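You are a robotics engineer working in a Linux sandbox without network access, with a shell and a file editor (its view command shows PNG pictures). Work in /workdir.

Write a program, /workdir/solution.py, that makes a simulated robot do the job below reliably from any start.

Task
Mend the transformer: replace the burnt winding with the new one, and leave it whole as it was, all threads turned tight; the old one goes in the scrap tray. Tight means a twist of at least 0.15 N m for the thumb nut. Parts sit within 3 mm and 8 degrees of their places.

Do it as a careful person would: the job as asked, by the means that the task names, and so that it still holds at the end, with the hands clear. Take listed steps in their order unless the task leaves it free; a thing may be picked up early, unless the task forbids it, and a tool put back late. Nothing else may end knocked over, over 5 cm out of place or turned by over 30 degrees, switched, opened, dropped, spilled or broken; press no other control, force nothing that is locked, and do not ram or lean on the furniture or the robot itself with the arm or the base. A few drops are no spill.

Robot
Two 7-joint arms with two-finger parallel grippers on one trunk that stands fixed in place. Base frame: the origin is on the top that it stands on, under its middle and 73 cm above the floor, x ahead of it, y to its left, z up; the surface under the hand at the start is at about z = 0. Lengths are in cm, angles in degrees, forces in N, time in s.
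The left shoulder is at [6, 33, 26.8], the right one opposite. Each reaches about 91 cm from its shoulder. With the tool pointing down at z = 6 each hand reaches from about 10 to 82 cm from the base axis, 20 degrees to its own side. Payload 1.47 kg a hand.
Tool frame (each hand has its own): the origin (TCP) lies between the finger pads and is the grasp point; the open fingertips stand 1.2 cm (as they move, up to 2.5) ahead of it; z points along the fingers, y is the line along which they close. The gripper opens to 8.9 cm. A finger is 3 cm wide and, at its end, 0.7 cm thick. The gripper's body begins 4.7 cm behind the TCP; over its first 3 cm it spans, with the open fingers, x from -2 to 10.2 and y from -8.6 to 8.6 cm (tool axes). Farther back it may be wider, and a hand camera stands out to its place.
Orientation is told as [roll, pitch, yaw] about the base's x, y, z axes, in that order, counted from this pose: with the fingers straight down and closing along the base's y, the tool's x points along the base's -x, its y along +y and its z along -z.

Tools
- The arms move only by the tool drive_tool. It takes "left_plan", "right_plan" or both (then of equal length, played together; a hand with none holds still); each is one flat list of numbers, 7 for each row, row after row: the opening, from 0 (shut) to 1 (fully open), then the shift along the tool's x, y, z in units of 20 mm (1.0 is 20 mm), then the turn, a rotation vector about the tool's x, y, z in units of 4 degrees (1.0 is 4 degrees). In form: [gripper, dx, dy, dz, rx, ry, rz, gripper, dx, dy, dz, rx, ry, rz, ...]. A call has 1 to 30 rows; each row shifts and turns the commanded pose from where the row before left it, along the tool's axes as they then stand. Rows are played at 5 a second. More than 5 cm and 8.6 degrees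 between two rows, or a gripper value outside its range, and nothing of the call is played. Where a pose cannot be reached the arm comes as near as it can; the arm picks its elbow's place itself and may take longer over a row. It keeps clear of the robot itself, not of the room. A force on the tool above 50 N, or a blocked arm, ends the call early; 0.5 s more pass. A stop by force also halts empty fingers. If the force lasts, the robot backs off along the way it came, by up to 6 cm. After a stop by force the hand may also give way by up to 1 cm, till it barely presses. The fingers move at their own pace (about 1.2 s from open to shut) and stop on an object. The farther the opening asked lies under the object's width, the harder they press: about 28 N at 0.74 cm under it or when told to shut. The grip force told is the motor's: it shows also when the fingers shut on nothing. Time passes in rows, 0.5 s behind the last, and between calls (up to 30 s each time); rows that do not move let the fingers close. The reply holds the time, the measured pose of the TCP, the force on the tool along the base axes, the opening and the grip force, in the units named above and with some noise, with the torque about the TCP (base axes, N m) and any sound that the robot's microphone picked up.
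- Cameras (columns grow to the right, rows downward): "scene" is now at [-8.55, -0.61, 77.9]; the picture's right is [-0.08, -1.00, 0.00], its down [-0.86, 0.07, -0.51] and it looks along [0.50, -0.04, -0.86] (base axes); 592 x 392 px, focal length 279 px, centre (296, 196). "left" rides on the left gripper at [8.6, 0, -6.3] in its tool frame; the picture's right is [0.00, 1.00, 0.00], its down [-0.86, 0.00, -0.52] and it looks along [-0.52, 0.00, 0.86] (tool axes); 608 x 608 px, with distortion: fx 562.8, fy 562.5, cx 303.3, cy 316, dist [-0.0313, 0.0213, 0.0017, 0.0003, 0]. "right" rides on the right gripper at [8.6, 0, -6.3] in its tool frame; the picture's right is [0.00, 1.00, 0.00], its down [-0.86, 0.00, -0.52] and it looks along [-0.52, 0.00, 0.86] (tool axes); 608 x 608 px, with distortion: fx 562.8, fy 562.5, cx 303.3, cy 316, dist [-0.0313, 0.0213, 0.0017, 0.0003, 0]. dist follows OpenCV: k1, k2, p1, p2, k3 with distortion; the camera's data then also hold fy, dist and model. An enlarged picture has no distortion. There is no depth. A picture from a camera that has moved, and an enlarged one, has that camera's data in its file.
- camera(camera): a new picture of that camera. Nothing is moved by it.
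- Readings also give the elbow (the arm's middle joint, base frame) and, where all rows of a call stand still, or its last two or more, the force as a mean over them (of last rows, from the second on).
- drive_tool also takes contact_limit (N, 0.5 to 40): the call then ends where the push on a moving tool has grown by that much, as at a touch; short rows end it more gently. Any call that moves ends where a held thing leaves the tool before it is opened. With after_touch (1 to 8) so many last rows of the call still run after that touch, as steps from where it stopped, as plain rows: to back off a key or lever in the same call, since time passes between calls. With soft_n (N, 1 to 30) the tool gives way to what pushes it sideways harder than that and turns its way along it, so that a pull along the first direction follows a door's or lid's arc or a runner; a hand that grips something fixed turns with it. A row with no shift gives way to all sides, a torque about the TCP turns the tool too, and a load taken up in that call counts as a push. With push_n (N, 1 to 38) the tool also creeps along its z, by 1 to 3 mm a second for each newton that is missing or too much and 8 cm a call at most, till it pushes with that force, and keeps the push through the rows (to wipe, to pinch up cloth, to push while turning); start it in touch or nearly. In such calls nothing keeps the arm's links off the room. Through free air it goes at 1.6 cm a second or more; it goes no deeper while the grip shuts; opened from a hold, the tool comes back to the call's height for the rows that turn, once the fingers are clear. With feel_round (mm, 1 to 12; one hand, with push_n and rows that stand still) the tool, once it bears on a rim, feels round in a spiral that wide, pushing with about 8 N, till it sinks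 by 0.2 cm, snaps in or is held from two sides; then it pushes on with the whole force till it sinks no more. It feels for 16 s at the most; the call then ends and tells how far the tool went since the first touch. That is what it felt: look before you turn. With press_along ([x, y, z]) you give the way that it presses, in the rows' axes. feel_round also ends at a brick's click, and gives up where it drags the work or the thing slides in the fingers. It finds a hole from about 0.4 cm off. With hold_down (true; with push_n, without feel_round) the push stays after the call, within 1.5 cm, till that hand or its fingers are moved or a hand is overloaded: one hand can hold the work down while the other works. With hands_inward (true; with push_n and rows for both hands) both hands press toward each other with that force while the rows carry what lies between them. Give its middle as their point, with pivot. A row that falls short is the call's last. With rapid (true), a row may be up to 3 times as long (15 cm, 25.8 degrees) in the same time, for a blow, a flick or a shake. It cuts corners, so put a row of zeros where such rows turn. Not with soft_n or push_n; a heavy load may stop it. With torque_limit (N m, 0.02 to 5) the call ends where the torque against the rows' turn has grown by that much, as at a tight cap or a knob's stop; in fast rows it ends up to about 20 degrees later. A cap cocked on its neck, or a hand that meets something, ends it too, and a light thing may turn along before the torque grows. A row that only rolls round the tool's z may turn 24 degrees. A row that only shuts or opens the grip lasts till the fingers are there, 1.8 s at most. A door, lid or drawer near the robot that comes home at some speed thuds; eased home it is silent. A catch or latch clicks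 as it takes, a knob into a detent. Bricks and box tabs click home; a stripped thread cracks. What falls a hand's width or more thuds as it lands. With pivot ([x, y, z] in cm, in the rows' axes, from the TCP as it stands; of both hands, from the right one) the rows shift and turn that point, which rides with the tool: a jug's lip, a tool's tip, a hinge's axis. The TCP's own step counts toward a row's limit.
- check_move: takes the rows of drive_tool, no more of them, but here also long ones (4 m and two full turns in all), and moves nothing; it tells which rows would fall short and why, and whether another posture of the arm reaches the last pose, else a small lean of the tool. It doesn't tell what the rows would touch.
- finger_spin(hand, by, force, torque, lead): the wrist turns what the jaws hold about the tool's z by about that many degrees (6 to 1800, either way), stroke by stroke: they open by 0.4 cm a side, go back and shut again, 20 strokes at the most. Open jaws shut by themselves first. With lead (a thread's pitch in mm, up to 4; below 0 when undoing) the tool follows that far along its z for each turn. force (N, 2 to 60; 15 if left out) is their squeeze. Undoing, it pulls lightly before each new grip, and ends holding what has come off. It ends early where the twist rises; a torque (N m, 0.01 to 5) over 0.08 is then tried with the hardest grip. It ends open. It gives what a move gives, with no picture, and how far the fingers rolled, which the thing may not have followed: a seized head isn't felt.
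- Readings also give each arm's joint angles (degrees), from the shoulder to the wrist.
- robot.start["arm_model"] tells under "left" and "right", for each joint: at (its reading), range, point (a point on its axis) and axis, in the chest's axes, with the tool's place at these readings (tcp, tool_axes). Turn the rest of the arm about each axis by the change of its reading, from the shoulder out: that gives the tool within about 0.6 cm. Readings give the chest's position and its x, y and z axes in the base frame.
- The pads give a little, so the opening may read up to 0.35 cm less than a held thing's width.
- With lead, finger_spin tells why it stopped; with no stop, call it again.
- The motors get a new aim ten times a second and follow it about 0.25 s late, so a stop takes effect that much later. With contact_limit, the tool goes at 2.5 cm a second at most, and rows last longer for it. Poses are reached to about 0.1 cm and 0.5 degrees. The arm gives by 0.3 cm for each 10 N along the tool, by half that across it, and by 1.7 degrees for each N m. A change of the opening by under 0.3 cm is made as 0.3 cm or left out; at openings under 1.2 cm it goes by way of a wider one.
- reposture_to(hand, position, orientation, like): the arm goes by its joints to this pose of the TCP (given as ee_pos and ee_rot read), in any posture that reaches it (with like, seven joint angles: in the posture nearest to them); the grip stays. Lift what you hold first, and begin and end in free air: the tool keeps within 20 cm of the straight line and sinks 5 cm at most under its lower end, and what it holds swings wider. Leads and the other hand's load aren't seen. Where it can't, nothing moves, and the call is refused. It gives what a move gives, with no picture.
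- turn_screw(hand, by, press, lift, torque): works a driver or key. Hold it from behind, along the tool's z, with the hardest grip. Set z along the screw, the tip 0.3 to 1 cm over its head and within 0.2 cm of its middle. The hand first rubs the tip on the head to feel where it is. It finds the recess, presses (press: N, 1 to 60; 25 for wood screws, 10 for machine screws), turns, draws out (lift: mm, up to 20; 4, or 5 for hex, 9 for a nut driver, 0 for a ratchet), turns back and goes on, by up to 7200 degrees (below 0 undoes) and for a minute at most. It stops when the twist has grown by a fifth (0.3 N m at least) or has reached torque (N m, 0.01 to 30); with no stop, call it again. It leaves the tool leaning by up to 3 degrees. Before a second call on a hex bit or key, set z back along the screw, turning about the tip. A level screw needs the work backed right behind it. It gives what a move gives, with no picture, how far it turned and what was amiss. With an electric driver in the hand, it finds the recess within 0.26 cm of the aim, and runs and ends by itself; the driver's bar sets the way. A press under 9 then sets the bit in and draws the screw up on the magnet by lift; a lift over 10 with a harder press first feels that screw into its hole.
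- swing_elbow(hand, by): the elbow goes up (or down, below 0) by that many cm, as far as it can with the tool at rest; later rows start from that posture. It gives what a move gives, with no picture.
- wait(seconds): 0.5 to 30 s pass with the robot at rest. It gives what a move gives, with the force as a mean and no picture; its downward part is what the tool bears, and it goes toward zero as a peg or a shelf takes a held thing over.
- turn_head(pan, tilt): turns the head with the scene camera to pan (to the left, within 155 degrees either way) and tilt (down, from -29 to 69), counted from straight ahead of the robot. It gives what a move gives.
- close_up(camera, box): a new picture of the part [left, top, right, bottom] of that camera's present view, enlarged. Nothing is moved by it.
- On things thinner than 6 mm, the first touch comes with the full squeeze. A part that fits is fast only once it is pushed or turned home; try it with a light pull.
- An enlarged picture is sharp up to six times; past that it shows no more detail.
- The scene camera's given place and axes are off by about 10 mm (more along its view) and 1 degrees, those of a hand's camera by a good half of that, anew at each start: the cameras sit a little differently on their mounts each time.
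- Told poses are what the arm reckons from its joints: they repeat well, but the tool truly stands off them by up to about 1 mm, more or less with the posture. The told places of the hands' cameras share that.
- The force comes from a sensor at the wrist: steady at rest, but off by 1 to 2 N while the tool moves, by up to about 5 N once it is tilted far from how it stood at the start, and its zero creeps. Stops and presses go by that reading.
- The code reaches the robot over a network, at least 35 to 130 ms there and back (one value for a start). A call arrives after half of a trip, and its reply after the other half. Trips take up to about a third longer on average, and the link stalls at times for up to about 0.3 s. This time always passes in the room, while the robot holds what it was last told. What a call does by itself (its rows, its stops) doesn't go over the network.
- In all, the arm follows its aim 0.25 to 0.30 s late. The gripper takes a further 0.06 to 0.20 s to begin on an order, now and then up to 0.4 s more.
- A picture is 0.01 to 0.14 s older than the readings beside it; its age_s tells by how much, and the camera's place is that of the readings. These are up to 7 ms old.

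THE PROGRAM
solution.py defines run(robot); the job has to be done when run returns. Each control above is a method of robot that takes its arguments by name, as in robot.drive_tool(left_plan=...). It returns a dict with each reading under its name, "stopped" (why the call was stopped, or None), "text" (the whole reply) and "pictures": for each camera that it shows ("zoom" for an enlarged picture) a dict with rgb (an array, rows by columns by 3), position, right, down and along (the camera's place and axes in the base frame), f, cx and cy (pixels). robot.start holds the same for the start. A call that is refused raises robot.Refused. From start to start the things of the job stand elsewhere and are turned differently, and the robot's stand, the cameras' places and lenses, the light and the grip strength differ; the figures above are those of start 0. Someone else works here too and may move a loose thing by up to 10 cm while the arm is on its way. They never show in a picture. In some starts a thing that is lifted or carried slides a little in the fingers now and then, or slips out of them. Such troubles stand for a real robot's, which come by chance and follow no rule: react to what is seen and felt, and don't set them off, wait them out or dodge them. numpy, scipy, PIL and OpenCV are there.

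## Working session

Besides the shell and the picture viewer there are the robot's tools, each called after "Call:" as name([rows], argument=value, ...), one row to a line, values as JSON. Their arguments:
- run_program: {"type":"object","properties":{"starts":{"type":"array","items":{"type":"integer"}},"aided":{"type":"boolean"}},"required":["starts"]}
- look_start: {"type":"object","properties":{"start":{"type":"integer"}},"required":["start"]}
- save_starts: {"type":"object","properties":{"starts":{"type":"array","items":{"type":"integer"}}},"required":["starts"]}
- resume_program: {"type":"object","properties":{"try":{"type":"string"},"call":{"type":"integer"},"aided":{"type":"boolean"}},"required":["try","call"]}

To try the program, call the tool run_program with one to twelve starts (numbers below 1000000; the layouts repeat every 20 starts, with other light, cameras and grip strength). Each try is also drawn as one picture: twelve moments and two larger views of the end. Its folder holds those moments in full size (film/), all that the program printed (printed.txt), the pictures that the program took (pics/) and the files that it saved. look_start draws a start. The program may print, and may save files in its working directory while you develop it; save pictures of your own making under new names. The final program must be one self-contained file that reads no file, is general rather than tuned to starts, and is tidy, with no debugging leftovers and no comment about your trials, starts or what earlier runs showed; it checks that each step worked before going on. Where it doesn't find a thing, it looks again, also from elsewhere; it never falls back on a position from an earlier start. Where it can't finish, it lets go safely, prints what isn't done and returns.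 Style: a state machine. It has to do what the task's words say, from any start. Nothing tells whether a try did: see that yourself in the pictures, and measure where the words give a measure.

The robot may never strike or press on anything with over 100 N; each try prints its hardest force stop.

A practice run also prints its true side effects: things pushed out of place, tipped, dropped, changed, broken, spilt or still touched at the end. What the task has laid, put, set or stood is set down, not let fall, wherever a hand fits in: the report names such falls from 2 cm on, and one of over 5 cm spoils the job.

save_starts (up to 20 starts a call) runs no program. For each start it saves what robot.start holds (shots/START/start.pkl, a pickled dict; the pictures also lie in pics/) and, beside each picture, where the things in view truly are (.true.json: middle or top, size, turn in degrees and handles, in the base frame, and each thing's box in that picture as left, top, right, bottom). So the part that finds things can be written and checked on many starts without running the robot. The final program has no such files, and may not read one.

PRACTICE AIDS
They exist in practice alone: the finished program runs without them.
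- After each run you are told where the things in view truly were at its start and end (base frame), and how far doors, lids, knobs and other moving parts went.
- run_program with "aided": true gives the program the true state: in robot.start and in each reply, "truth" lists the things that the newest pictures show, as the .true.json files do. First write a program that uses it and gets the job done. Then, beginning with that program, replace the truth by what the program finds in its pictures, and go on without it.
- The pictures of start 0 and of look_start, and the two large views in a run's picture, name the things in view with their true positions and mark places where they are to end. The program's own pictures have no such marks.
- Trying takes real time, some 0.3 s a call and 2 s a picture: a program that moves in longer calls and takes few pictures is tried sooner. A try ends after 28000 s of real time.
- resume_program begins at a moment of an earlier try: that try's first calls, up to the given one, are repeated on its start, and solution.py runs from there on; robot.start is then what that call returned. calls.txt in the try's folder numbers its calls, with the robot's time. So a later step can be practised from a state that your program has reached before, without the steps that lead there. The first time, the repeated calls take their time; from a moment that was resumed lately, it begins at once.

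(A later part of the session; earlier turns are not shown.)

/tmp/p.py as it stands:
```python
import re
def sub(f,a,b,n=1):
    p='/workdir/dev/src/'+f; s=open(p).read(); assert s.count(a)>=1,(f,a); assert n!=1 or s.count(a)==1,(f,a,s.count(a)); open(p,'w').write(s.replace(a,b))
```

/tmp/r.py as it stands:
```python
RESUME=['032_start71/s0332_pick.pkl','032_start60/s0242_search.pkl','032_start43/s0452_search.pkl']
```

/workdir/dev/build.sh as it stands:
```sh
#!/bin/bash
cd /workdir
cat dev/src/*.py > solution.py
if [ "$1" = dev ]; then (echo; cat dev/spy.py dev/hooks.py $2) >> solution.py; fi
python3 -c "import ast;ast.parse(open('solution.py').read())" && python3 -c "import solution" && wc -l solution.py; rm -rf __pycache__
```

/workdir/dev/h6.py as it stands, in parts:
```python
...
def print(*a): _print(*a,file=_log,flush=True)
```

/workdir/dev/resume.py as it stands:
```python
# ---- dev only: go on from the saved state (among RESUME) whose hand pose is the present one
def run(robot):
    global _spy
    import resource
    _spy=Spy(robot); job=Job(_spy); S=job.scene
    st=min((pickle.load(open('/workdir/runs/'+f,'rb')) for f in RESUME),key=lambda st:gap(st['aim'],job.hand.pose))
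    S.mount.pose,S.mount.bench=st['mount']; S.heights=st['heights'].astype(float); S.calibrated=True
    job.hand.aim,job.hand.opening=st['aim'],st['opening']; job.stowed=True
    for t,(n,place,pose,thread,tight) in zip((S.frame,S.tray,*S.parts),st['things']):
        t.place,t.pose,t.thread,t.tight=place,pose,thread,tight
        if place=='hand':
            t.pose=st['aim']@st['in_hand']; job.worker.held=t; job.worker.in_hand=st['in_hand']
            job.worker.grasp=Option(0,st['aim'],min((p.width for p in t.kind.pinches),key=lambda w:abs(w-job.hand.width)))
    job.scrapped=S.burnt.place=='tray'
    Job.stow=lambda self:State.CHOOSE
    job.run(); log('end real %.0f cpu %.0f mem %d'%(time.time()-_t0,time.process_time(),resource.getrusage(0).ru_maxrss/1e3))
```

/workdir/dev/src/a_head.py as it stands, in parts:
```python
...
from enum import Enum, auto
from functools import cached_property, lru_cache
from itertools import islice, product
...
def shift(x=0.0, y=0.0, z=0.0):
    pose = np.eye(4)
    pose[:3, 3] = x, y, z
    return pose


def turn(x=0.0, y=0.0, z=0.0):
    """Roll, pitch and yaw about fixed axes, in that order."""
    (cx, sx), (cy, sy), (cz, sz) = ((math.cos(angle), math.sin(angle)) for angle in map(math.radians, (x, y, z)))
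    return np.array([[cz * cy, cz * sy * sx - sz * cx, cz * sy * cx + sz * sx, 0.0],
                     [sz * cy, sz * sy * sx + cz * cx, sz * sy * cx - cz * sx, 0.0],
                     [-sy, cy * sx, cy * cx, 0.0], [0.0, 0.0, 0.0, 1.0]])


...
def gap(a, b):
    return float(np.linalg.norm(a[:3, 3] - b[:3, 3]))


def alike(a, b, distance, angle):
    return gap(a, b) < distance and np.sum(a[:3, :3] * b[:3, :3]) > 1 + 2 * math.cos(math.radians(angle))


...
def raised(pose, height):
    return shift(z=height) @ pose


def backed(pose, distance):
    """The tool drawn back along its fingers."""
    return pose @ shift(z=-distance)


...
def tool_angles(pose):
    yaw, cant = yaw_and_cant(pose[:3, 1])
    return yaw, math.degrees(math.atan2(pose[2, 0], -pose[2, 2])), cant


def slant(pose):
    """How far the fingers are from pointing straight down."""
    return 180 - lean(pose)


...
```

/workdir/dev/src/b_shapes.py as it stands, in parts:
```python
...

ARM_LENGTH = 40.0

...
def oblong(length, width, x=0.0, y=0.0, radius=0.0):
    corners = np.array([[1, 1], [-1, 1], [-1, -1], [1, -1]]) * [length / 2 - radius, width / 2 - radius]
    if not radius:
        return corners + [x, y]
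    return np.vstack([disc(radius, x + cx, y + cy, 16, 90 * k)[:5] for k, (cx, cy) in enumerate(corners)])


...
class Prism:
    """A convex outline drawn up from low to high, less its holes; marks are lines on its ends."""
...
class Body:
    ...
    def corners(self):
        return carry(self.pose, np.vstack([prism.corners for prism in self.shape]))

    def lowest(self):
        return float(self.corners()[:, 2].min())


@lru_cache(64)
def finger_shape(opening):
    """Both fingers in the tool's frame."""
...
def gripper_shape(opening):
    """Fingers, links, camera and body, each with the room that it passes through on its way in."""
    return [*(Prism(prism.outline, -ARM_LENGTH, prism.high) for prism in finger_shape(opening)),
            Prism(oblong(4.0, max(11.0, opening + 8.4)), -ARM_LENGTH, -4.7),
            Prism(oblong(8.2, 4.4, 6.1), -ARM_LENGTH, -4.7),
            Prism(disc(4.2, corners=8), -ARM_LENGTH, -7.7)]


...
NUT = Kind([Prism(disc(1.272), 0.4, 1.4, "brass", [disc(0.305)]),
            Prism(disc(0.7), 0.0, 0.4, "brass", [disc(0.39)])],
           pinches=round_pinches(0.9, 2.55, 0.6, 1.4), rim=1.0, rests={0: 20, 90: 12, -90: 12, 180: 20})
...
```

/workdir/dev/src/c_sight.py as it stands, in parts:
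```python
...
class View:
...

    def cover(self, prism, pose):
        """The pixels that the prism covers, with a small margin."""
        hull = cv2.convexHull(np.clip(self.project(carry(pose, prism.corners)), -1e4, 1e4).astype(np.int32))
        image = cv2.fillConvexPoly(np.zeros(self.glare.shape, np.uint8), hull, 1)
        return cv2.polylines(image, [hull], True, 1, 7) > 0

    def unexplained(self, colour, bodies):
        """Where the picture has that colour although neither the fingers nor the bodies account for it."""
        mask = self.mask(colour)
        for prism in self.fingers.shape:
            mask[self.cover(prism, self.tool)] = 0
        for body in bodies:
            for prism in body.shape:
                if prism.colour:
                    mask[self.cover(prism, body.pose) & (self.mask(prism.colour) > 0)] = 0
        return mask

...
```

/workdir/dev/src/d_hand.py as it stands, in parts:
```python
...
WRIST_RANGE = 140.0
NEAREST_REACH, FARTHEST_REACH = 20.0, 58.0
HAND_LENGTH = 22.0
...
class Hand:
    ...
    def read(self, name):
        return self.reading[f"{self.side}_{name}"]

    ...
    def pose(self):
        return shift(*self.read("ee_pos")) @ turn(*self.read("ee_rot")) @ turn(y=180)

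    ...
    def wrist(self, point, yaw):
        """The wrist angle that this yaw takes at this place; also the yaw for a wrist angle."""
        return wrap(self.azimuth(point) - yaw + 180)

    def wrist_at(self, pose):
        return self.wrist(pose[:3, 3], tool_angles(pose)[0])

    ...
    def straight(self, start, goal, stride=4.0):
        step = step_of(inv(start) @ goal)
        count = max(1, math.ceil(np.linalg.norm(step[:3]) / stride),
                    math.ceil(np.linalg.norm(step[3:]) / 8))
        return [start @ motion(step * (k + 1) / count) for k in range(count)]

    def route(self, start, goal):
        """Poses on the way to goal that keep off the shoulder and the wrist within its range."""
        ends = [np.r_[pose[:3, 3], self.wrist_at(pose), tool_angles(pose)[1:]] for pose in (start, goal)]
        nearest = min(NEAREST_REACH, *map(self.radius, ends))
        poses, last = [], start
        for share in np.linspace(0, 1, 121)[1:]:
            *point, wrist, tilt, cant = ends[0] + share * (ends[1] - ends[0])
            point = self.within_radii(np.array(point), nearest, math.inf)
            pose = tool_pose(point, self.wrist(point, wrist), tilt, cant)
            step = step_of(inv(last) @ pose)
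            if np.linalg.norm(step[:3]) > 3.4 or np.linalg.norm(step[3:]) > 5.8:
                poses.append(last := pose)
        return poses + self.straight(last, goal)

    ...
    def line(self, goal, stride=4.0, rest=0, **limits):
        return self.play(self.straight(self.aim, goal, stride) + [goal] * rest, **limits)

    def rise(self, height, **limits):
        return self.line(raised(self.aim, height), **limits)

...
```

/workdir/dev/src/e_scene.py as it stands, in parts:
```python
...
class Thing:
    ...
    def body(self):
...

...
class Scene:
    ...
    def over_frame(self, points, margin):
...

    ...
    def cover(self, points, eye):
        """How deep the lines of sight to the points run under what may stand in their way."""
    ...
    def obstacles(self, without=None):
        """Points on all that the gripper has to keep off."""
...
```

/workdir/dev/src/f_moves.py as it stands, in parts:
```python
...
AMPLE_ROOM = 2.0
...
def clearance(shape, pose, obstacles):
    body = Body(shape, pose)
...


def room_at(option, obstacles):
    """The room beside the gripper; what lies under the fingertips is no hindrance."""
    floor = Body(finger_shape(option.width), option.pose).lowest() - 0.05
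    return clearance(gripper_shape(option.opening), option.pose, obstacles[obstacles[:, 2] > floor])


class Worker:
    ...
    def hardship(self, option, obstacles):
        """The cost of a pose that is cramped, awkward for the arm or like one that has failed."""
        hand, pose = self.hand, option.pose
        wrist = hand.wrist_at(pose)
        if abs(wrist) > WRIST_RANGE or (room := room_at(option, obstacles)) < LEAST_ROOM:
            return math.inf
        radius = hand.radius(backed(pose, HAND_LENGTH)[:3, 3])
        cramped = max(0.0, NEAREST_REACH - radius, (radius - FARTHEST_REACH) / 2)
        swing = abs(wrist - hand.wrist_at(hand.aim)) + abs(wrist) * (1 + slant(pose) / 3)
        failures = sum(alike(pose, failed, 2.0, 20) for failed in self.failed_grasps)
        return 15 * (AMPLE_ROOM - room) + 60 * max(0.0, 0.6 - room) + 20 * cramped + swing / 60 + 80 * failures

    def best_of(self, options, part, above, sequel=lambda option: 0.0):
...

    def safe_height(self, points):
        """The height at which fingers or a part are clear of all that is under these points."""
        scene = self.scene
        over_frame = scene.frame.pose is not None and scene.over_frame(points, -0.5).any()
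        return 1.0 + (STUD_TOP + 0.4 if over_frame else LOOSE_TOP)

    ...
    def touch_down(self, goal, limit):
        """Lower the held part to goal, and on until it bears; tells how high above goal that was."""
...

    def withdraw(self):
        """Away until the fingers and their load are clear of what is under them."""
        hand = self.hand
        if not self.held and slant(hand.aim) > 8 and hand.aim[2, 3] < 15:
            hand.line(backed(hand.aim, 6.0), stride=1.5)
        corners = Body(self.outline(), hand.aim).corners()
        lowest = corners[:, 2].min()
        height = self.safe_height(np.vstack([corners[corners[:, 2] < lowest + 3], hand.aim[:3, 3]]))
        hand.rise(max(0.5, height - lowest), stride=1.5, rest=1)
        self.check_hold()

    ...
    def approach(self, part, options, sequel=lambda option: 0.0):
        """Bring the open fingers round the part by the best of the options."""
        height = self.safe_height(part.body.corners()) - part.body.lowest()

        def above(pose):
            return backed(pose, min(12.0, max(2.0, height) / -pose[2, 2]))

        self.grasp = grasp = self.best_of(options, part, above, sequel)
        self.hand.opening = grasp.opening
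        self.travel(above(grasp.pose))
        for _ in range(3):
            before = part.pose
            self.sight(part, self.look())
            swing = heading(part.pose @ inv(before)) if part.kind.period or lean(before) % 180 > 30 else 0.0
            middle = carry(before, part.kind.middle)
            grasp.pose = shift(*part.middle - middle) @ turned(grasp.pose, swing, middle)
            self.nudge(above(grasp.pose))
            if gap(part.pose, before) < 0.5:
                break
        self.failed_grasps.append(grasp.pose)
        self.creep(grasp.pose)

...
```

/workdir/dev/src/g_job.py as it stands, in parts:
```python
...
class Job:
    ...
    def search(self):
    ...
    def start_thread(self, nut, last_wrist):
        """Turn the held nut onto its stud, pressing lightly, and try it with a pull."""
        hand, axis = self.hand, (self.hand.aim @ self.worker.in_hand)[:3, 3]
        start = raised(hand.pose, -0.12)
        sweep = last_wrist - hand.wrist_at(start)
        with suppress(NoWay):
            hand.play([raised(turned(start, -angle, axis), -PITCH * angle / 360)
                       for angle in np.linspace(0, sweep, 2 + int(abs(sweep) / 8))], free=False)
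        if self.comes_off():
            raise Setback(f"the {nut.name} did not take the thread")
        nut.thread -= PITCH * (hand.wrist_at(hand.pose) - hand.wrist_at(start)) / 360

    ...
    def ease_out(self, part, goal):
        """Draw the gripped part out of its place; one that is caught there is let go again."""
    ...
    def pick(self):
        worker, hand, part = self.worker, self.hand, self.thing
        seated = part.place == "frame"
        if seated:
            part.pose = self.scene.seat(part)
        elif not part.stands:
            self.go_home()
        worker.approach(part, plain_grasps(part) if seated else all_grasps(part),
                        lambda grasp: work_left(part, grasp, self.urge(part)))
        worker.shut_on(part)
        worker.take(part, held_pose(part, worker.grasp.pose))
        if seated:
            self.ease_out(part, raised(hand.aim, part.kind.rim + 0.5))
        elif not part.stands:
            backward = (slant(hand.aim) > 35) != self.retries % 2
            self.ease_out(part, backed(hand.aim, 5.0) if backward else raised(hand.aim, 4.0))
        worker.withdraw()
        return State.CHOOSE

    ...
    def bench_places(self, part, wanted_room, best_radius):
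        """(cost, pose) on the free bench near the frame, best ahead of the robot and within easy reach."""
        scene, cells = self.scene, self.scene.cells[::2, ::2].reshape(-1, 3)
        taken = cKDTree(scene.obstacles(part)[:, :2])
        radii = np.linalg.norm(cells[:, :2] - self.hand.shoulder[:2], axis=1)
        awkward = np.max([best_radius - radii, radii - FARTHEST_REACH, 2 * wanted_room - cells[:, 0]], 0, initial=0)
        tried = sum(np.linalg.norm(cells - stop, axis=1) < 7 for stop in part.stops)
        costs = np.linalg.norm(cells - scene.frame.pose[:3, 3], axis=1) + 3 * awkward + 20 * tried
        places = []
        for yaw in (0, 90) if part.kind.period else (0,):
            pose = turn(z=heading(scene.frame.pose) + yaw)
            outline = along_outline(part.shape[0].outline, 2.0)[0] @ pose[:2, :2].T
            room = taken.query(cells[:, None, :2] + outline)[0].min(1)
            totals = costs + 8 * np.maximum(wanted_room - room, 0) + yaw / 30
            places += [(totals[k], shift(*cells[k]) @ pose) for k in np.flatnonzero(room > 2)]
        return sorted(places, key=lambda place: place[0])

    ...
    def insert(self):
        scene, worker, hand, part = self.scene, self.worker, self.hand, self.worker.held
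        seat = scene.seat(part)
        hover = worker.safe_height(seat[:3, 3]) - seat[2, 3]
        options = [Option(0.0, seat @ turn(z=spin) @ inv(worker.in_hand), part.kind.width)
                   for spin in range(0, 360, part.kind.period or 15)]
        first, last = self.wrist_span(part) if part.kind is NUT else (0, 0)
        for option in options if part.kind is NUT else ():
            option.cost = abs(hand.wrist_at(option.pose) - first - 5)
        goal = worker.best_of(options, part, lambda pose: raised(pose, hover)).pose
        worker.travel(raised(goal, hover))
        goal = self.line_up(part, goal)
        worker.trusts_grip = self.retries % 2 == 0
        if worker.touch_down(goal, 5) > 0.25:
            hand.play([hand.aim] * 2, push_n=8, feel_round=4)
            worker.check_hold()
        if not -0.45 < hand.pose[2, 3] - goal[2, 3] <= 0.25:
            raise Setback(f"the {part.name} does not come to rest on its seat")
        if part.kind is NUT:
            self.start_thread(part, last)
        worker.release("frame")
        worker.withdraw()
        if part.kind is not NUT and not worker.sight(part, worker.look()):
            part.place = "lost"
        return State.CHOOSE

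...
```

```bash
cd /workdir; sed -i "s|p='/workdir/dev/src/'+f;|p='/workdir/dev/src/'+f+('' if f.endswith('.py') else '.py');|" /tmp/p.py
python3 - <<'E'
exec(open('/tmp/p.py').read())
sub('d_hand',"""                poses.append(last := pose)
""","""                poses += self.straight(last, pose, 4.8)
                last = pose
""")
sub('d_hand',"NEAREST_REACH, FARTHEST_REACH = 20.0, 58.0","NEAREST_REACH, FARTHEST_REACH = 21.5, 58.0")
sub('b_shapes',"ARM_LENGTH = 40.0","ARM_LENGTH = 30.0")
sub('b_shapes','''    """Fingers, links, camera and body, each with the room that it passes through on its way in."""''','''    """Fingers, links, camera and body, each drawn out as far as the wrist."""''')
sub('b_shapes','''@lru_cache(64)
def gripper_corners''','''WRIST = [Prism(oblong(12.0, 16.0, -6.0), -ARM_LENGTH, -21.0)]      # where it may hang under a hand that lies flat


@lru_cache(64)
def gripper_corners''')
sub('f_moves',"""    return clearance(gripper_shape(option.opening), option.pose, obstacles[obstacles[:, 2] > floor])
""","""    shape = gripper_shape(option.opening) + WRIST * (slant(option.pose) > 35)
    return clearance(shape, option.pose, obstacles[obstacles[:, 2] > floor])
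""")
sub('f_moves',"""        radius = hand.radius(backed(pose, HAND_LENGTH)[:3, 3])
        cramped = max(0.0, NEAREST_REACH - radius, (radius - FARTHEST_REACH) / 2)
        swing = abs(wrist - hand.wrist_at(hand.aim)) + abs(wrist) * (1 + slant(pose) / 3)
        failures = sum(alike(pose, failed, 2.0, 20) for failed in self.failed_grasps)
        return 15 * (AMPLE_ROOM - room) + 60 * max(0.0, 0.6 - room) + 20 * cramped + swing / 60 + 80 * failures
""","""        flange = backed(pose, HAND_LENGTH)
        radius = hand.radius(flange[:3, 3])
        cramped = max(0.0, NEAREST_REACH - radius, (radius - FARTHEST_REACH) / 4)
        swing = abs(wrist - hand.wrist_at(hand.aim)) + abs(wrist) * (1 + slant(pose) / 3)
        failures = sum(2 * alike(pose, failed, 2.0, 20) + (gap(flange, backed(failed, HAND_LENGTH)) < 2.5)
                       for failed in self.failed_grasps)
        return 15 * (AMPLE_ROOM - room) + 60 * max(0.0, 0.6 - room) + 40 * cramped + swing / 60 + 40 * failures
""")
sub('f_moves','''    def safe_height(self, points):''','''    def drawn_off(self, pose, height):
        """The way out for open fingers: back along them at the frame, elsewhere as steeply up as they can."""
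        steep = pose if self.scene.over_frame(pose[:3, 3], 1.0) else pose @ turn(y=-tool_angles(pose)[1])
        return shift(*steep[:3, 2] * max(-12.0, height / steep[2, 2])) @ pose

    def safe_height(self, points):''')
sub('f_moves',"""            hand.line(backed(hand.aim, 6.0), stride=1.5)
""","""            hand.line(self.drawn_off(hand.aim, 3.5), stride=1.5)
""")
sub('f_moves',"""        height = self.safe_height(part.body.corners()) - part.body.lowest()

        def above(pose):
            return backed(pose, min(12.0, max(2.0, height) / -pose[2, 2]))

""","""        above = partial(self.drawn_off, height=max(2.0, self.safe_height(part.body.corners()) - part.body.lowest()))
""")
sub('a_head',"from functools import cached_property, lru_cache","from functools import cached_property, lru_cache, partial")
sub('g_job',"""            self.ease_out(part, backed(hand.aim, 5.0) if backward else raised(hand.aim, 4.0))
""","""            self.ease_out(part, worker.drawn_off(hand.aim, 3.0) if backward else raised(hand.aim, 4.0))
""")
sub('g_job',"np.linalg.norm(cells - stop, axis=1) < 7 for stop","np.linalg.norm(cells - stop, axis=1) < 10 for stop")
sub('g_job',"+ 3 * awkward + 20 * tried","+ 3 * awkward + 30 * tried")
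sub('c_sight',"def cover(self, prism, pose):","def silhouette(self, prism, pose):")
sub('c_sight',"self.cover(prism,","self.silhouette(prism,",2)
E
ls runs/037_start99/s01[0-9]*_* runs/037_start80/s040*; echo "RESUME=['037_start99/s0182_pick.pkl']" > /tmp/r.py; dev/build.sh dev "dev/resume.py /tmp/r.py"
```

```text
runs/037_start80/s0400_set_down.pkl
runs/037_start80/s0408_pick.pkl
runs/037_start99/s0132_set_down.pkl
runs/037_start99/s0137_recover.pkl
runs/037_start99/s0139_search.pkl
runs/037_start99/s0151_pick.pkl
runs/037_start99/s0157_recover.pkl
runs/037_start99/s0158_search.pkl
runs/037_start99/s0182_pick.pkl
runs/037_start99/s0193_set_down.pkl
2124 solution.py
```

Call:
resume_program(try="037_start99", call=182, aided=true)

```text
start 99: the program ran to its end; ended at 1372 s after 656 calls; force stops 0; side effects: none; picture: runs/038_start99/film.png
truly, at the start (base frame, cm): copper coil middle [20.8, 5.2, 5.1], turned -90.0 degrees; new winding middle [25.3, -15.1, 1.7], turned -50.0 degrees; red insulating collar middle [20.8, 0.8, 6.3], turned -90.0 degrees; upper ferrite core middle [20.8, 3.0, 6.8], turned -90.0 degrees; clamp bar middle [20.8, 3.0, 9.1], turned -90.0 degrees; thumb nut middle [20.8, 9.0, 10.3], turned -90.0 degrees; thumb nut middle [20.8, -3.0, 10.3], turned -90.0 degrees; burnt winding middle [20.8, 0.8, 5.1], turned -90.0 degrees; leaflet middle [44.7, -1.3, 13.3], turned -87.0 degrees; transformer frame middle [20.8, 3.0, 5.3], turned -90.0 degrees; scrap tray middle [5.8, -16.4, 1.3], turned 47.0 degrees
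truly, at the end (base frame, cm): copper coil middle [20.7, 5.1, 5.1], turned -91.0 degrees; new winding middle [20.6, 0.8, 5.1], turned -57.0 degrees; red insulating collar middle [20.6, 0.7, 6.3], turned -90.0 degrees; upper ferrite core middle [20.6, 3.0, 6.8], turned -92.0 degrees; clamp bar middle [20.6, 3.0, 9.1], turned -91.0 degrees; thumb nut middle [20.7, 8.9, 10.3], turned 91.0 degrees; thumb nut middle [20.6, -3.1, 10.3], turned -119.0 degrees; burnt winding middle [6.4, -15.7, 2.1], turned -103.0 degrees; scrap top [5.8, -16.4, 0.4], turned 47.0 degrees; transformer frame middle [20.7, 2.9, 5.3], turned -91.0 degrees; leaflet middle [44.7, -1.3, 13.3], turned -87.0 degrees; scrap tray middle [5.8, -16.4, 1.3], turned 47.0 degrees
insert: the first thumb nut did not take the thread
insert: the first thumb nut did not take the thread
```

```bash
cd /workdir; grep -n '^==\|^!!\|# best\|^@@\|# cand\|# grip\|# touch' runs/038_start99/log.txt | cut -c1-230 | sed -n '1,32p'; grep -n -B16 -A3 'did not take' runs/038_start99/log.txt | grep -v check_move | sed -E 's/ J=\[[^]]*\]//; s/ M=\[[^]]*\]//' | cut -c1-260
```

```text
1:== pick second thumb nut call=0 real=110
6:   # best 2.0s [25.35,19.83,2.64] [-102.82,-0.00,0.00] w 2.55 play 1.3 cost 26 wrist -7 room 2.00
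15:== set_down second thumb nut call=11 real=120
18:   # best 4.5s [27.00,29.00,2.64] [-134.87,0.12,-0.03] w 2.55 play 1.3 cost 659 wrist 26 room 2.00
21:   # grip True [0.74, 0.77] in_hand [0.02,0.05,1.28] tilt [-0.52,-0.12] second thumb nut mid=[27.04,28.95,5.20] yaw=-45.0 lean=179.6 TRUE [27.1, 29.1, 5.2] yaw=32.0 tilt=180 err=[-0.06,-0.15,-0.00]
24:   # touch second thumb nut above -0.00
27:== search second thumb nut call=19 real=131
41:   # candidates second thumb nut 20.8s [0.79, 0.79, 0.79, 0.78, 0.78, 0.78] ['second thumb nut mid=[26.98,29.05,0.70] yaw=82.3 lean=180.0 TRUE [27.0, 29.2, 0.7] yaw=32.0 tilt=180 err=[-0.02,-0.15,0.00]']
42:== pick second thumb nut call=31 real=161
47:   # best 1.8s [26.00,28.31,2.65] [-142.75,60.00,0.00] w 2.55 play 1.3 cost 112 wrist 35 room 0.56
56:== set_down second thumb nut call=42 real=175
76:   # best 14.2s [17.48,-12.79,2.99] [105.08,-18.06,0.00] w 2.55 play 1.3 cost 506 wrist 135 room 1.38
80:   # grip True [0.75, 0.74] in_hand [-0.24,0.03,1.75] tilt [-60.42,0.20] second thumb nut mid=[16.98,-11.26,5.92] yaw=-164.7 lean=101.5 TRUE [17.0, -11.1, 5.9] yaw=-102.0 tilt=102 err=[-0.02,-0.16,0.02]
83:   # touch second thumb nut above 0.01
90:== search second thumb nut call=72 real=209
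104:   # candidates second thumb nut 1.6s [0.75, 0.74, 0.64, 0.39, 0.38, 0.34] ['second thumb nut mid=[17.17,-11.44,1.27] yaw=-164.4 lean=90.0 TRUE [17.2, -11.4, 1.3] yaw=-165.0 tilt=90 err=[-0.03,-0.04,-0.03]']
105:== pick second thumb nut call=84 real=220
110:   # best 2.6s [16.84,-10.26,3.01] [-74.36,-10.00,0.00] w 2.55 play 1.3 cost 54 wrist -41 room 1.12
119:== set_down second thumb nut call=95 real=230
121:   # best 1.3s [19.76,20.66,2.63] [-164.90,60.05,0.00] w 2.55 play 1.3 cost 161 wrist 61 room 0.57
124:   # grip True [0.89, 0.51] in_hand [-1.55,0.08,2.00] tilt [79.70,-0.06] second thumb nut mid=[20.97,20.88,5.56] yaw=-75.1 lean=19.6 TRUE [21.1, 21.0, 5.7] yaw=31.0 tilt=20 err=[-0.13,-0.12,-0.14]
127:   # touch second thumb nut above -0.03
131:== search second thumb nut call=103 real=240
143:   # candidates second thumb nut 1.3s [0.81, 0.81, 0.81, 0.57, 0.57, 0.57] ['second thumb nut mid=[20.73,20.91,0.70] yaw=-163.3 lean=0.0 TRUE [20.7, 21.0, 0.7] yaw=31.0 tilt=0 err=[0.03,-0.09,0.00]']
144:== unscrew first thumb nut call=113 real=248
166:   # best 0.0s [20.79,-3.09,12.41] [108.69,-0.00,0.00] w 2.55 play 1.3 cost 0 wrist 135 room 1.63
224:== set_down first thumb nut call=188 real=300
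226:   # best 0.3s [9.00,9.00,2.79] [-104.78,-0.01,0.01] w 2.55 play 1.3 cost 25 wrist 11 room 2.00
229:   # grip True [0.92, 0.52] in_hand [-0.24,-0.03,2.87] tilt [0.93,-0.14] first thumb nut mid=[8.88,8.77,5.14] yaw=-14.5 lean=0.9 TRUE [8.9, 8.9, 5.2] yaw=-169.0 tilt=0 err=[-0.02,-0.13,-0.06]
232:   # touch first thumb nut above -0.03
235:== pick clamp bar call=195 real=307
237:   # best 0.1s [20.79,2.94,11.27] [-89.78,-0.00,0.00] w 2.00 play 1.3 cost 0 wrist -23 room 2.00
474-   # span (-135, 135)
476-   # best 0.1s [20.75,-3.02,12.97] [14.99,0.25,-0.32] w 2.55 play 1.3 cost 1 wrist -131 room 1.63
477-353 D {right: 26} t=900.9 p=[20.77,-3.05,14.75] r=[-0.5,0.1,14.8] F=[0.3,0.2,-0.2] w=2.55 g=27.6 
478-354 camera v044_insert
479-   # confirm True [0.79] transformer mid=[20.73,2.90,5.38] yaw=-90.0 lean=0.4 TRUE [20.8, 3.0, 5.3] yaw=-90.0 tilt=0 err=[-0.07,-0.10,0.08]
480-   # grip True [0.92, 0.53] in_hand [0.12,-0.10,2.76] tilt [-0.04,0.24] first thumb nut mid=[20.68,-3.19,12.69] yaw=104.8 lean=0.8 TRUE [20.6, -3.1, 12.8] yaw=-52.0 tilt=1 err=[0.08,-0.09,-0.11]
481-355 D {right: 2} t=902.5 p=[20.81,-2.96,14.89] r=[0.2,-0.2,14.8] F=[0.5,0.1,-0.2] w=2.55 g=27.8 
482-356 D {right: 9, contact_limit: 5} t=904.8 p=[20.83,-3.03,12.93] r=[0.3,-0.6,15.3] F=[0.8,0.3,-0.8] w=2.55 g=27.5 stopped in row 9 (right hand): the force on the tool changed by as much as was asked; the commanded pose now lies on the row's line, as far al
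483-   # touch first thumb nut above -0.14
484-357 D {right: 30} t=911.4 p=[20.6,-2.98,13.0] r=[0.0,-0.5,147.9] F=[0.5,0.3,-0.2] w=2.55 g=27.8 
485-358 D {right: 5} t=913.0 p=[20.67,-2.93,13.02] r=[0.1,-0.6,108.8] F=[1.1,0.6,0.1] w=2.55 g=28.1 
486-359 D {right: 3} t=914.2 p=[20.64,-2.94,13.26] r=[0.1,-0.6,108.9] F=[0.3,-0.1,-0.3] w=2.55 g=28.2 
487-360 D {right: 3} t=915.4 p=[20.66,-2.94,13.45] r=[0.1,-0.6,108.9] F=[0.4,0.1,-0.1] w=2.55 g=28.4 
488-361 D {right: 3} t=916.5 p=[20.65,-2.93,13.63] r=[0.1,-0.6,108.9] F=[0.2,0.1,-0.2] w=2.55 g=27.5 
489-362 D {right: 3} t=917.7 p=[20.66,-2.96,13.83] r=[0.1,-0.6,108.9] F=[0.4,0.0,-0.2] w=2.55 g=27.9 
490:!! setback the first thumb nut did not take the thread
491-== recover first thumb nut call=362 real=429
492-363 D {right: 2} t=918.7 p=[20.64,-2.95,14.12] r=[0.1,-0.6,108.9] F=[0.3,-0.1,-0.3] w=2.55 g=28.0 
493-364 D {right: 7, contact_limit: 7} t=920.7 p=[20.65,-2.95,16.62] r=[0.1,-0.6,108.9] F=[0.2,0.1,-0.2] w=2.55 g=27.5 
--
517-   # best 0.1s [20.79,-3.01,13.07] [0.04,-0.44,0.17] w 2.55 play 1.3 cost 1 wrist -116 room 1.53
518-386 D {right: 30} t=930.2 p=[20.59,-2.94,15.41] r=[0.3,-0.6,-75.4] F=[0.2,-0.1,-0.1] w=2.55 g=28.0 
519-387 D {right: 16} t=933.9 p=[20.68,-2.98,14.77] r=[0.4,-0.5,-0.2] F=[0.2,0.1,-0.2] w=2.55 g=27.5 
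520-388 camera v045_insert
521-   # confirm True [0.82] transformer mid=[20.69,2.87,5.35] yaw=-90.4 lean=0.6 TRUE [20.7, 3.0, 5.3] yaw=-90.0 tilt=0 err=[-0.01,-0.13,0.05]
522-   # grip True [0.9, 0.51] in_hand [0.10,-0.10,2.72] tilt [-0.66,0.40] first thumb nut mid=[20.60,-3.06,12.75] yaw=89.8 lean=0.2 TRUE [20.5, -3.0, 12.8] yaw=-71.0 tilt=1 err=[0.10,-0.06,-0.05]
523-389 D {right: 2} t=935.5 p=[20.6,-3.04,14.63] r=[0.3,-1.2,-0.2] F=[0.2,0.1,0.0] w=2.55 g=28.2 
524-390 D {right: 8, contact_limit: 5} t=937.5 p=[20.67,-3.01,13.18] r=[0.4,-1.3,-0.2] F=[0.5,-0.2,0.8] w=2.52 g=27.7 stopped in row 8 (right hand): the force on the tool changed by as much as was asked; the commanded pose now lies on the row's line, as far al
525-   # touch first thumb nut above 0.18
526-391 D {right: 30} t=944.1 p=[20.49,-3.14,13.19] r=[0.3,-1.6,131.8] F=[1.5,2.2,2.4] w=2.52 g=27.4 
527-392 D {right: 1} t=944.9 p=[20.49,-3.13,13.19] r=[0.4,-1.7,123.9] F=[2.3,2.3,2.5] w=2.52 g=27.5 
528-393 D {right: 3} t=946.1 p=[20.41,-3.23,13.26] r=[0.7,-1.5,124.1] F=[0.2,-0.4,0.7] w=2.52 g=27.5 
529-394 D {right: 3} t=947.3 p=[20.4,-3.19,13.43] r=[0.6,-1.6,124.1] F=[0.0,0.0,-0.2] w=2.52 g=27.9 
530-395 D {right: 3} t=948.5 p=[20.41,-3.18,13.64] r=[0.6,-1.6,124.1] F=[0.3,-0.1,-0.2] w=2.52 g=28.1 
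531-396 D {right: 3} t=949.6 p=[20.4,-3.21,13.93] r=[0.6,-1.6,124.1] F=[0.4,0.2,-0.3] w=2.52 g=28.3 
532:!! setback the first thumb nut did not take the thread
533-== recover first thumb nut call=396 real=454
534-397 D {right: 2} t=950.6 p=[20.4,-3.21,14.11] r=[0.6,-1.6,124.1] F=[0.3,0.2,-0.1] w=2.52 g=28.0 
535-398 D {right: 7, contact_limit: 7} t=952.6 p=[20.41,-3.16,16.7] r=[0.6,-1.6,124.1] F=[0.3,-0.2,-0.2] w=2.52 g=28.0 
```

```bash
cd /workdir; sed -n 482p runs/038_start99/log.txt | cut -c150-600; for d in runs/029_start* runs/037_start{94,87,83,86,98} runs/038_start99; do grep -A3 -B1 '# touch .* thumb nut' $d/log.txt | grep -v check_move | python3 -c "
import sys,re
blk=[]
for l in list(sys.stdin)+['--']:
    if l.startswith('--'):
        t=' '.join(blk)
        if 'contact_limit: 5' in t:
            o=[]
            for b in blk:
                m=re.search(r'D \{right: (\d+)([^}]*)\}.*p=\[([^]]*)\].*F=\[([^]]*)\]',b)
                if m: o.append('%2s%s z=%s Fz=%s%s'%(m[1],'P' if 'push' in m[2] else '',m[3].split(',')[2],m[4].split(',')[2],' stop'+re.search(r'row (\d+)',b)[1] if 'stopped' in b else ''))
                elif 'touch' in b: o.append(b.split()[-1])
            print('$d'[5:],' | '.join(o))
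        blk=[]
    else: blk.append(l)
"; done; grep -c 'did not take' runs/0[23]*/printed.txt | grep -v ':0'
```

```text
,6,44,-136] stopped in row 9 (right hand): the force on the tool changed by as much as was asked; the commanded pose now lies on the row's line, as far along as the tool got
029_start46  8 z=13.07 Fz=0.4 stop8 | 0.02 | 30 z=12.99 Fz=1.3 |  5 z=12.98 Fz=1.7 |  3 z=12.98 Fz=-2.7
029_start46  8 z=13.09 Fz=0.8 stop8 | -0.08 | 25 z=13.04 Fz=0.4 |  3 z=13.04 Fz=-3.2 |  1 z=13.03 Fz=0.1
029_start48  8 z=13.1 Fz=0.1 stop7 | -0.03 | 30 z=13.01 Fz=-0.4 |  4 z=13.0 Fz=0.1 |  3 z=13.0 Fz=-2.6
029_start48  8 z=13.22 Fz=-0.7 stop7 | 0.25 |  2P z=12.91 Fz=0.2 stop2 | 30 z=12.85 Fz=1.6 |  5 z=12.83 Fz=1.3
029_start49  9 z=13.07 Fz=0.3 stop8 | -0.05 | 30 z=12.99 Fz=2.9 |  5 z=12.97 Fz=3.1 |  3 z=12.97 Fz=-2.2
029_start49  8 z=13.05 Fz=0.6 stop7 | -0.01 | 30 z=13.01 Fz=2.3 |  4 z=12.97 Fz=1.7 |  3 z=12.97 Fz=-2.5
029_start50  8 z=13.01 Fz=0.8 stop8 | -0.06 | 30 z=12.92 Fz=2.5 |  4 z=12.91 Fz=-0.1 |  3 z=12.91 Fz=-2.4
029_start50  8 z=12.95 Fz=0.7 stop7 | 0.04 | 30 z=12.88 Fz=-0.8 |  5 z=12.87 Fz=0.3 |  3 z=12.87 Fz=-3.7
029_start51  8 z=13.0 Fz=0.2 stop7 | -0.01 | 30 z=12.94 Fz=-0.2 |  4 z=12.93 Fz=-0.2 |  3 z=12.93 Fz=-5.6
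029_start51  8 z=13.02 Fz=0.4 stop7 | -0.03 | 30 z=12.96 Fz=-0.1 |  5 z=12.95 Fz=-0.4 |  3 z=12.96 Fz=-3.7
029_start52  8 z=12.92 Fz=0.6 stop8 | -0.08 | 30 z=12.85 Fz=1.8 |  5 z=12.83 Fz=0.8 |  3 z=12.83 Fz=-3.6
029_start52  8 z=13.06 Fz=0.1 stop7 | 0.02 | 30 z=12.95 Fz=2.3 |  4 z=12.92 Fz=2.0 |  3 z=12.92 Fz=-1.4
029_start55  9 z=13.06 Fz=0.3 stop8 | -0.03 | 30 z=13.0 Fz=-0.5 |  4 z=13.0 Fz=1.0 |  3 z=13.0 Fz=-1.7
029_start55  8 z=13.29 Fz=0.5 stop7 | 0.25 |  2P z=12.98 Fz=1.1 stop2 | 30 z=12.91 Fz=-1.6 |  5 z=12.9 Fz=-0.4
029_start57  9 z=12.94 Fz=-0.2 stop9 | -0.08 | 30 z=12.87 Fz=2.9 |  5 z=12.85 Fz=3.0 |  3 z=12.86 Fz=-2.3
029_start57  8 z=12.92 Fz=-0.3 stop7 | -0.01 | 30 z=12.9 Fz=0.4 |  4 z=12.89 Fz=0.2 |  3 z=12.89 Fz=-4.5
037_start94  8 z=12.99 Fz=0.0 stop7 | -0.04 | 30 z=12.93 Fz=-0.8 |  4 z=12.93 Fz=-1.1 |  3 z=12.93 Fz=-4.8
037_start94  8 z=13.06 Fz=-0.3 stop7 | 0.09 | 24 z=12.99 Fz=-0.9 |  3 z=12.99 Fz=-2.5 |  3 z=12.99 Fz=-5.6
037_start87  8 z=12.93 Fz=0.7 stop8 | -0.13 | 30 z=12.85 Fz=0.3 |  5 z=12.84 Fz=-0.3 |  3 z=12.85 Fz=-5.8
037_start87  9 z=13.18 Fz=0.7 stop8 | 0.04 | 30 z=13.09 Fz=-1.5 |  2 z=13.07 Fz=-1.1 |  3 z=13.09 Fz=-6.2
037_start83  9 z=13.1 Fz=0.0 stop9 | -0.00 | 30 z=13.01 Fz=2.1 |  4 z=13.0 Fz=0.9 |  3 z=13.0 Fz=-4.1
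037_start83  8 z=13.17 Fz=-0.8 stop7 | -0.06 | 30 z=13.08 Fz=2.0 |  5 z=13.06 Fz=0.9 |  3 z=13.07 Fz=-2.1
037_start86  9 z=13.07 Fz=0.6 stop9 | -0.01 | 30 z=13.02 Fz=-1.9 |  5 z=13.01 Fz=-0.7 |  3 z=13.01 Fz=-5.2
037_start86  8 z=13.09 Fz=0.3 stop7 | 0.07 | 21 z=13.05 Fz=-0.8 |  3 z=13.05 Fz=-2.9 |  3 z=13.09 Fz=-5.4
037_start98  9 z=13.04 Fz=0.5 stop8 | 0.03 | 22 z=13.0 Fz=0.6 |  3 z=13.0 Fz=-4.3 |  1 z=12.99 Fz=0.3
037_start98  8 z=13.09 Fz=0.1 stop8 | -0.14 | 21 z=13.04 Fz=-0.9 |  3 z=13.05 Fz=-3.5 |  3 z=13.05 Fz=-6.4
038_start99  9 z=12.93 Fz=-0.8 stop9 | -0.14 | 30 z=13.0 Fz=-0.2 |  5 z=13.02 Fz=0.1 |  3 z=13.26 Fz=-0.3
038_start99  8 z=13.18 Fz=0.8 stop8 | 0.18 | 30 z=13.19 Fz=2.4 |  1 z=13.19 Fz=2.5 |  3 z=13.26 Fz=0.7
038_start99  8 z=13.0 Fz=0.8 stop8 | -0.12 | 27 z=12.97 Fz=-2.7 |  3 z=12.97 Fz=-4.9 |  1 z=12.96 Fz=0.5
038_start99  8 z=13.04 Fz=0.7 stop8 | -0.06 | 30 z=12.96 Fz=-0.3 |  4 z=12.95 Fz=-0.4 |  3 z=12.95 Fz=-4.7
runs/026_start16/printed.txt:8
runs/038_start99/printed.txt:2
```

```bash
cd /workdir; for d in runs/029_start* runs/037_start* runs/038_start99; do awk '/^== /{s=$2} /# touch/{ if (s=="insert") print $(NF-2), $NF}' $d/log.txt; done | sort -k1,1 -k2,2n | awk '{a[$1]=a[$1]" "$2} END{for(k in a) print k, a[k]}'; grep -h 'push_n' runs/029_start*/log.txt runs/037_start*/log.txt | sed -E 's/ J=\[[^]]*\]//; s/ M=\[[^]]*\]//' | cut -c1-420
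```

```text
core  0.01 0.06 0.07 0.08 0.09 0.09 0.10 0.10 0.11 0.13 0.13 0.14 0.15 0.19
nut  -0.14 -0.14 -0.13 -0.12 -0.08 -0.08 -0.08 -0.06 -0.06 -0.06 -0.05 -0.04 -0.03 -0.03 -0.03 -0.01 -0.01 -0.01 -0.01 -0.00 0.02 0.02 0.03 0.04 0.04 0.07 0.09 0.18 0.25 0.25
winding  0.01 0.03 0.04 0.04 0.04 0.05 0.05 0.06 0.06 0.07 0.07 0.08 0.08 0.09
collar  0.03 0.04 0.05 0.05 0.05 0.06 0.06 0.06 0.07 0.09 0.10 0.21
bar  -0.25 -0.11 -0.11 -0.10 -0.09 -0.08 -0.07 -0.07 -0.04 -0.04 -0.02 -0.01 0.02 0.13
497 D {right: 2, push_n: 8, feel_round: 4} t=730.2 p=[30.66,14.03,12.91] r=[-0.5,0.7,14.6] F=[-0.5,-1.5,0.2] w=2.51 g=27.7 the right tool went since the first touch: [-0.01, 0.02, -0.32] | stopped in row 2 (right hand): it sank and bears again, or is held from two sides; the commanded pose is now the measured one
488 D {right: 2, push_n: 8, feel_round: 4} t=746.0 p=[25.84,9.04,12.98] r=[-0.7,0.0,14.3] F=[-0.8,-0.4,1.1] w=2.52 g=28.1 the right tool went since the first touch: [-0.04, -0.03, -0.31] | stopped in row 2 (right hand): it sank and bears again, or is held from two sides; the commanded pose is now the measured one
```

```bash
cd /workdir; python3 - <<'E'
exec(open('/tmp/p.py').read())
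sub('g_job','''        hand, axis = self.hand, (self.hand.aim @ self.worker.in_hand)[:3, 3]
        start = raised(hand.pose, -0.12)
        sweep''','''        hand, worker = self.hand, self.worker
        for _ in range(6):
            hand.rise(-0.08, rest=2, free=False)
            if hand.read("wrist_force")[2] > worker.tare + 2.0:
                break
        start, axis = hand.aim, (hand.aim @ worker.in_hand)[:3, 3]
        sweep''')
sub('g_job',"if worker.touch_down(goal, 5) > 0.25:","if worker.touch_down(goal, 5) > (0.12 if part.kind is NUT else 0.25):")
E
echo "RESUME=['037_start80/s0408_pick.pkl']" > /tmp/r.py; dev/build.sh dev "dev/resume.py /tmp/r.py"
```

```text
2128 solution.py
```

Call:
resume_program(try="037_start80", call=408, aided=true)

```text
start 80: the program ran to its end; ended at 1330 s after 371 calls; force stops 0; side effects: none; picture: runs/039_start80/film.png
truly, at the start (base frame, cm): copper coil middle [15.8, 5.2, 5.1], turned -90.0 degrees; new winding middle [15.6, -15.8, 1.7], turned -136.0 degrees; red insulating collar middle [15.8, 0.8, 6.3], turned -90.0 degrees; upper ferrite core middle [15.8, 3.0, 6.8], turned -90.0 degrees; clamp bar middle [15.8, 3.0, 9.1], turned -90.0 degrees; thumb nut middle [15.8, 9.0, 10.3], turned -90.0 degrees; thumb nut middle [15.8, -3.0, 10.3], turned -90.0 degrees; burnt winding middle [15.8, 0.8, 5.1], turned -90.0 degrees; scrap top [26.6, -27.9, 0.4], turned -103.0 degrees; leaflet middle [38.6, 9.5, 13.3], turned -77.0 degrees; scrap tray middle [26.6, -27.9, 1.3], turned -103.0 degrees; transformer frame middle [15.8, 3.0, 5.3], turned -90.0 degrees; green valve middle [21.6, -52.0, 5.4], turned -45.0 degrees; valve stand middle [18.3, -55.0, 1.2], turned -90.0 degrees
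truly, at the end (base frame, cm): copper coil middle [15.7, 5.2, 5.1], turned -90.0 degrees; new winding middle [15.7, 0.8, 5.1], turned -140.0 degrees; red insulating collar middle [15.7, 0.8, 6.3], turned -166.0 degrees; upper ferrite core middle [15.7, 3.0, 6.8], turned -90.0 degrees; clamp bar middle [15.7, 3.0, 9.1], turned -90.0 degrees; thumb nut middle [15.8, 9.0, 10.3], turned 9.0 degrees; thumb nut middle [15.7, -3.0, 10.3], turned -5.0 degrees; burnt winding middle [26.8, -27.9, 2.1], turned 46.0 degrees; scrap top [26.6, -27.9, 0.4], turned -103.0 degrees; transformer frame middle [15.8, 3.0, 5.3], turned -90.0 degrees; leaflet middle [38.6, 9.5, 13.3], turned -77.0 degrees
pick: the second thumb nut is not where it was
```

```bash
cd /workdir; dev/build.sh dev
```

```text
2111 solution.py
```

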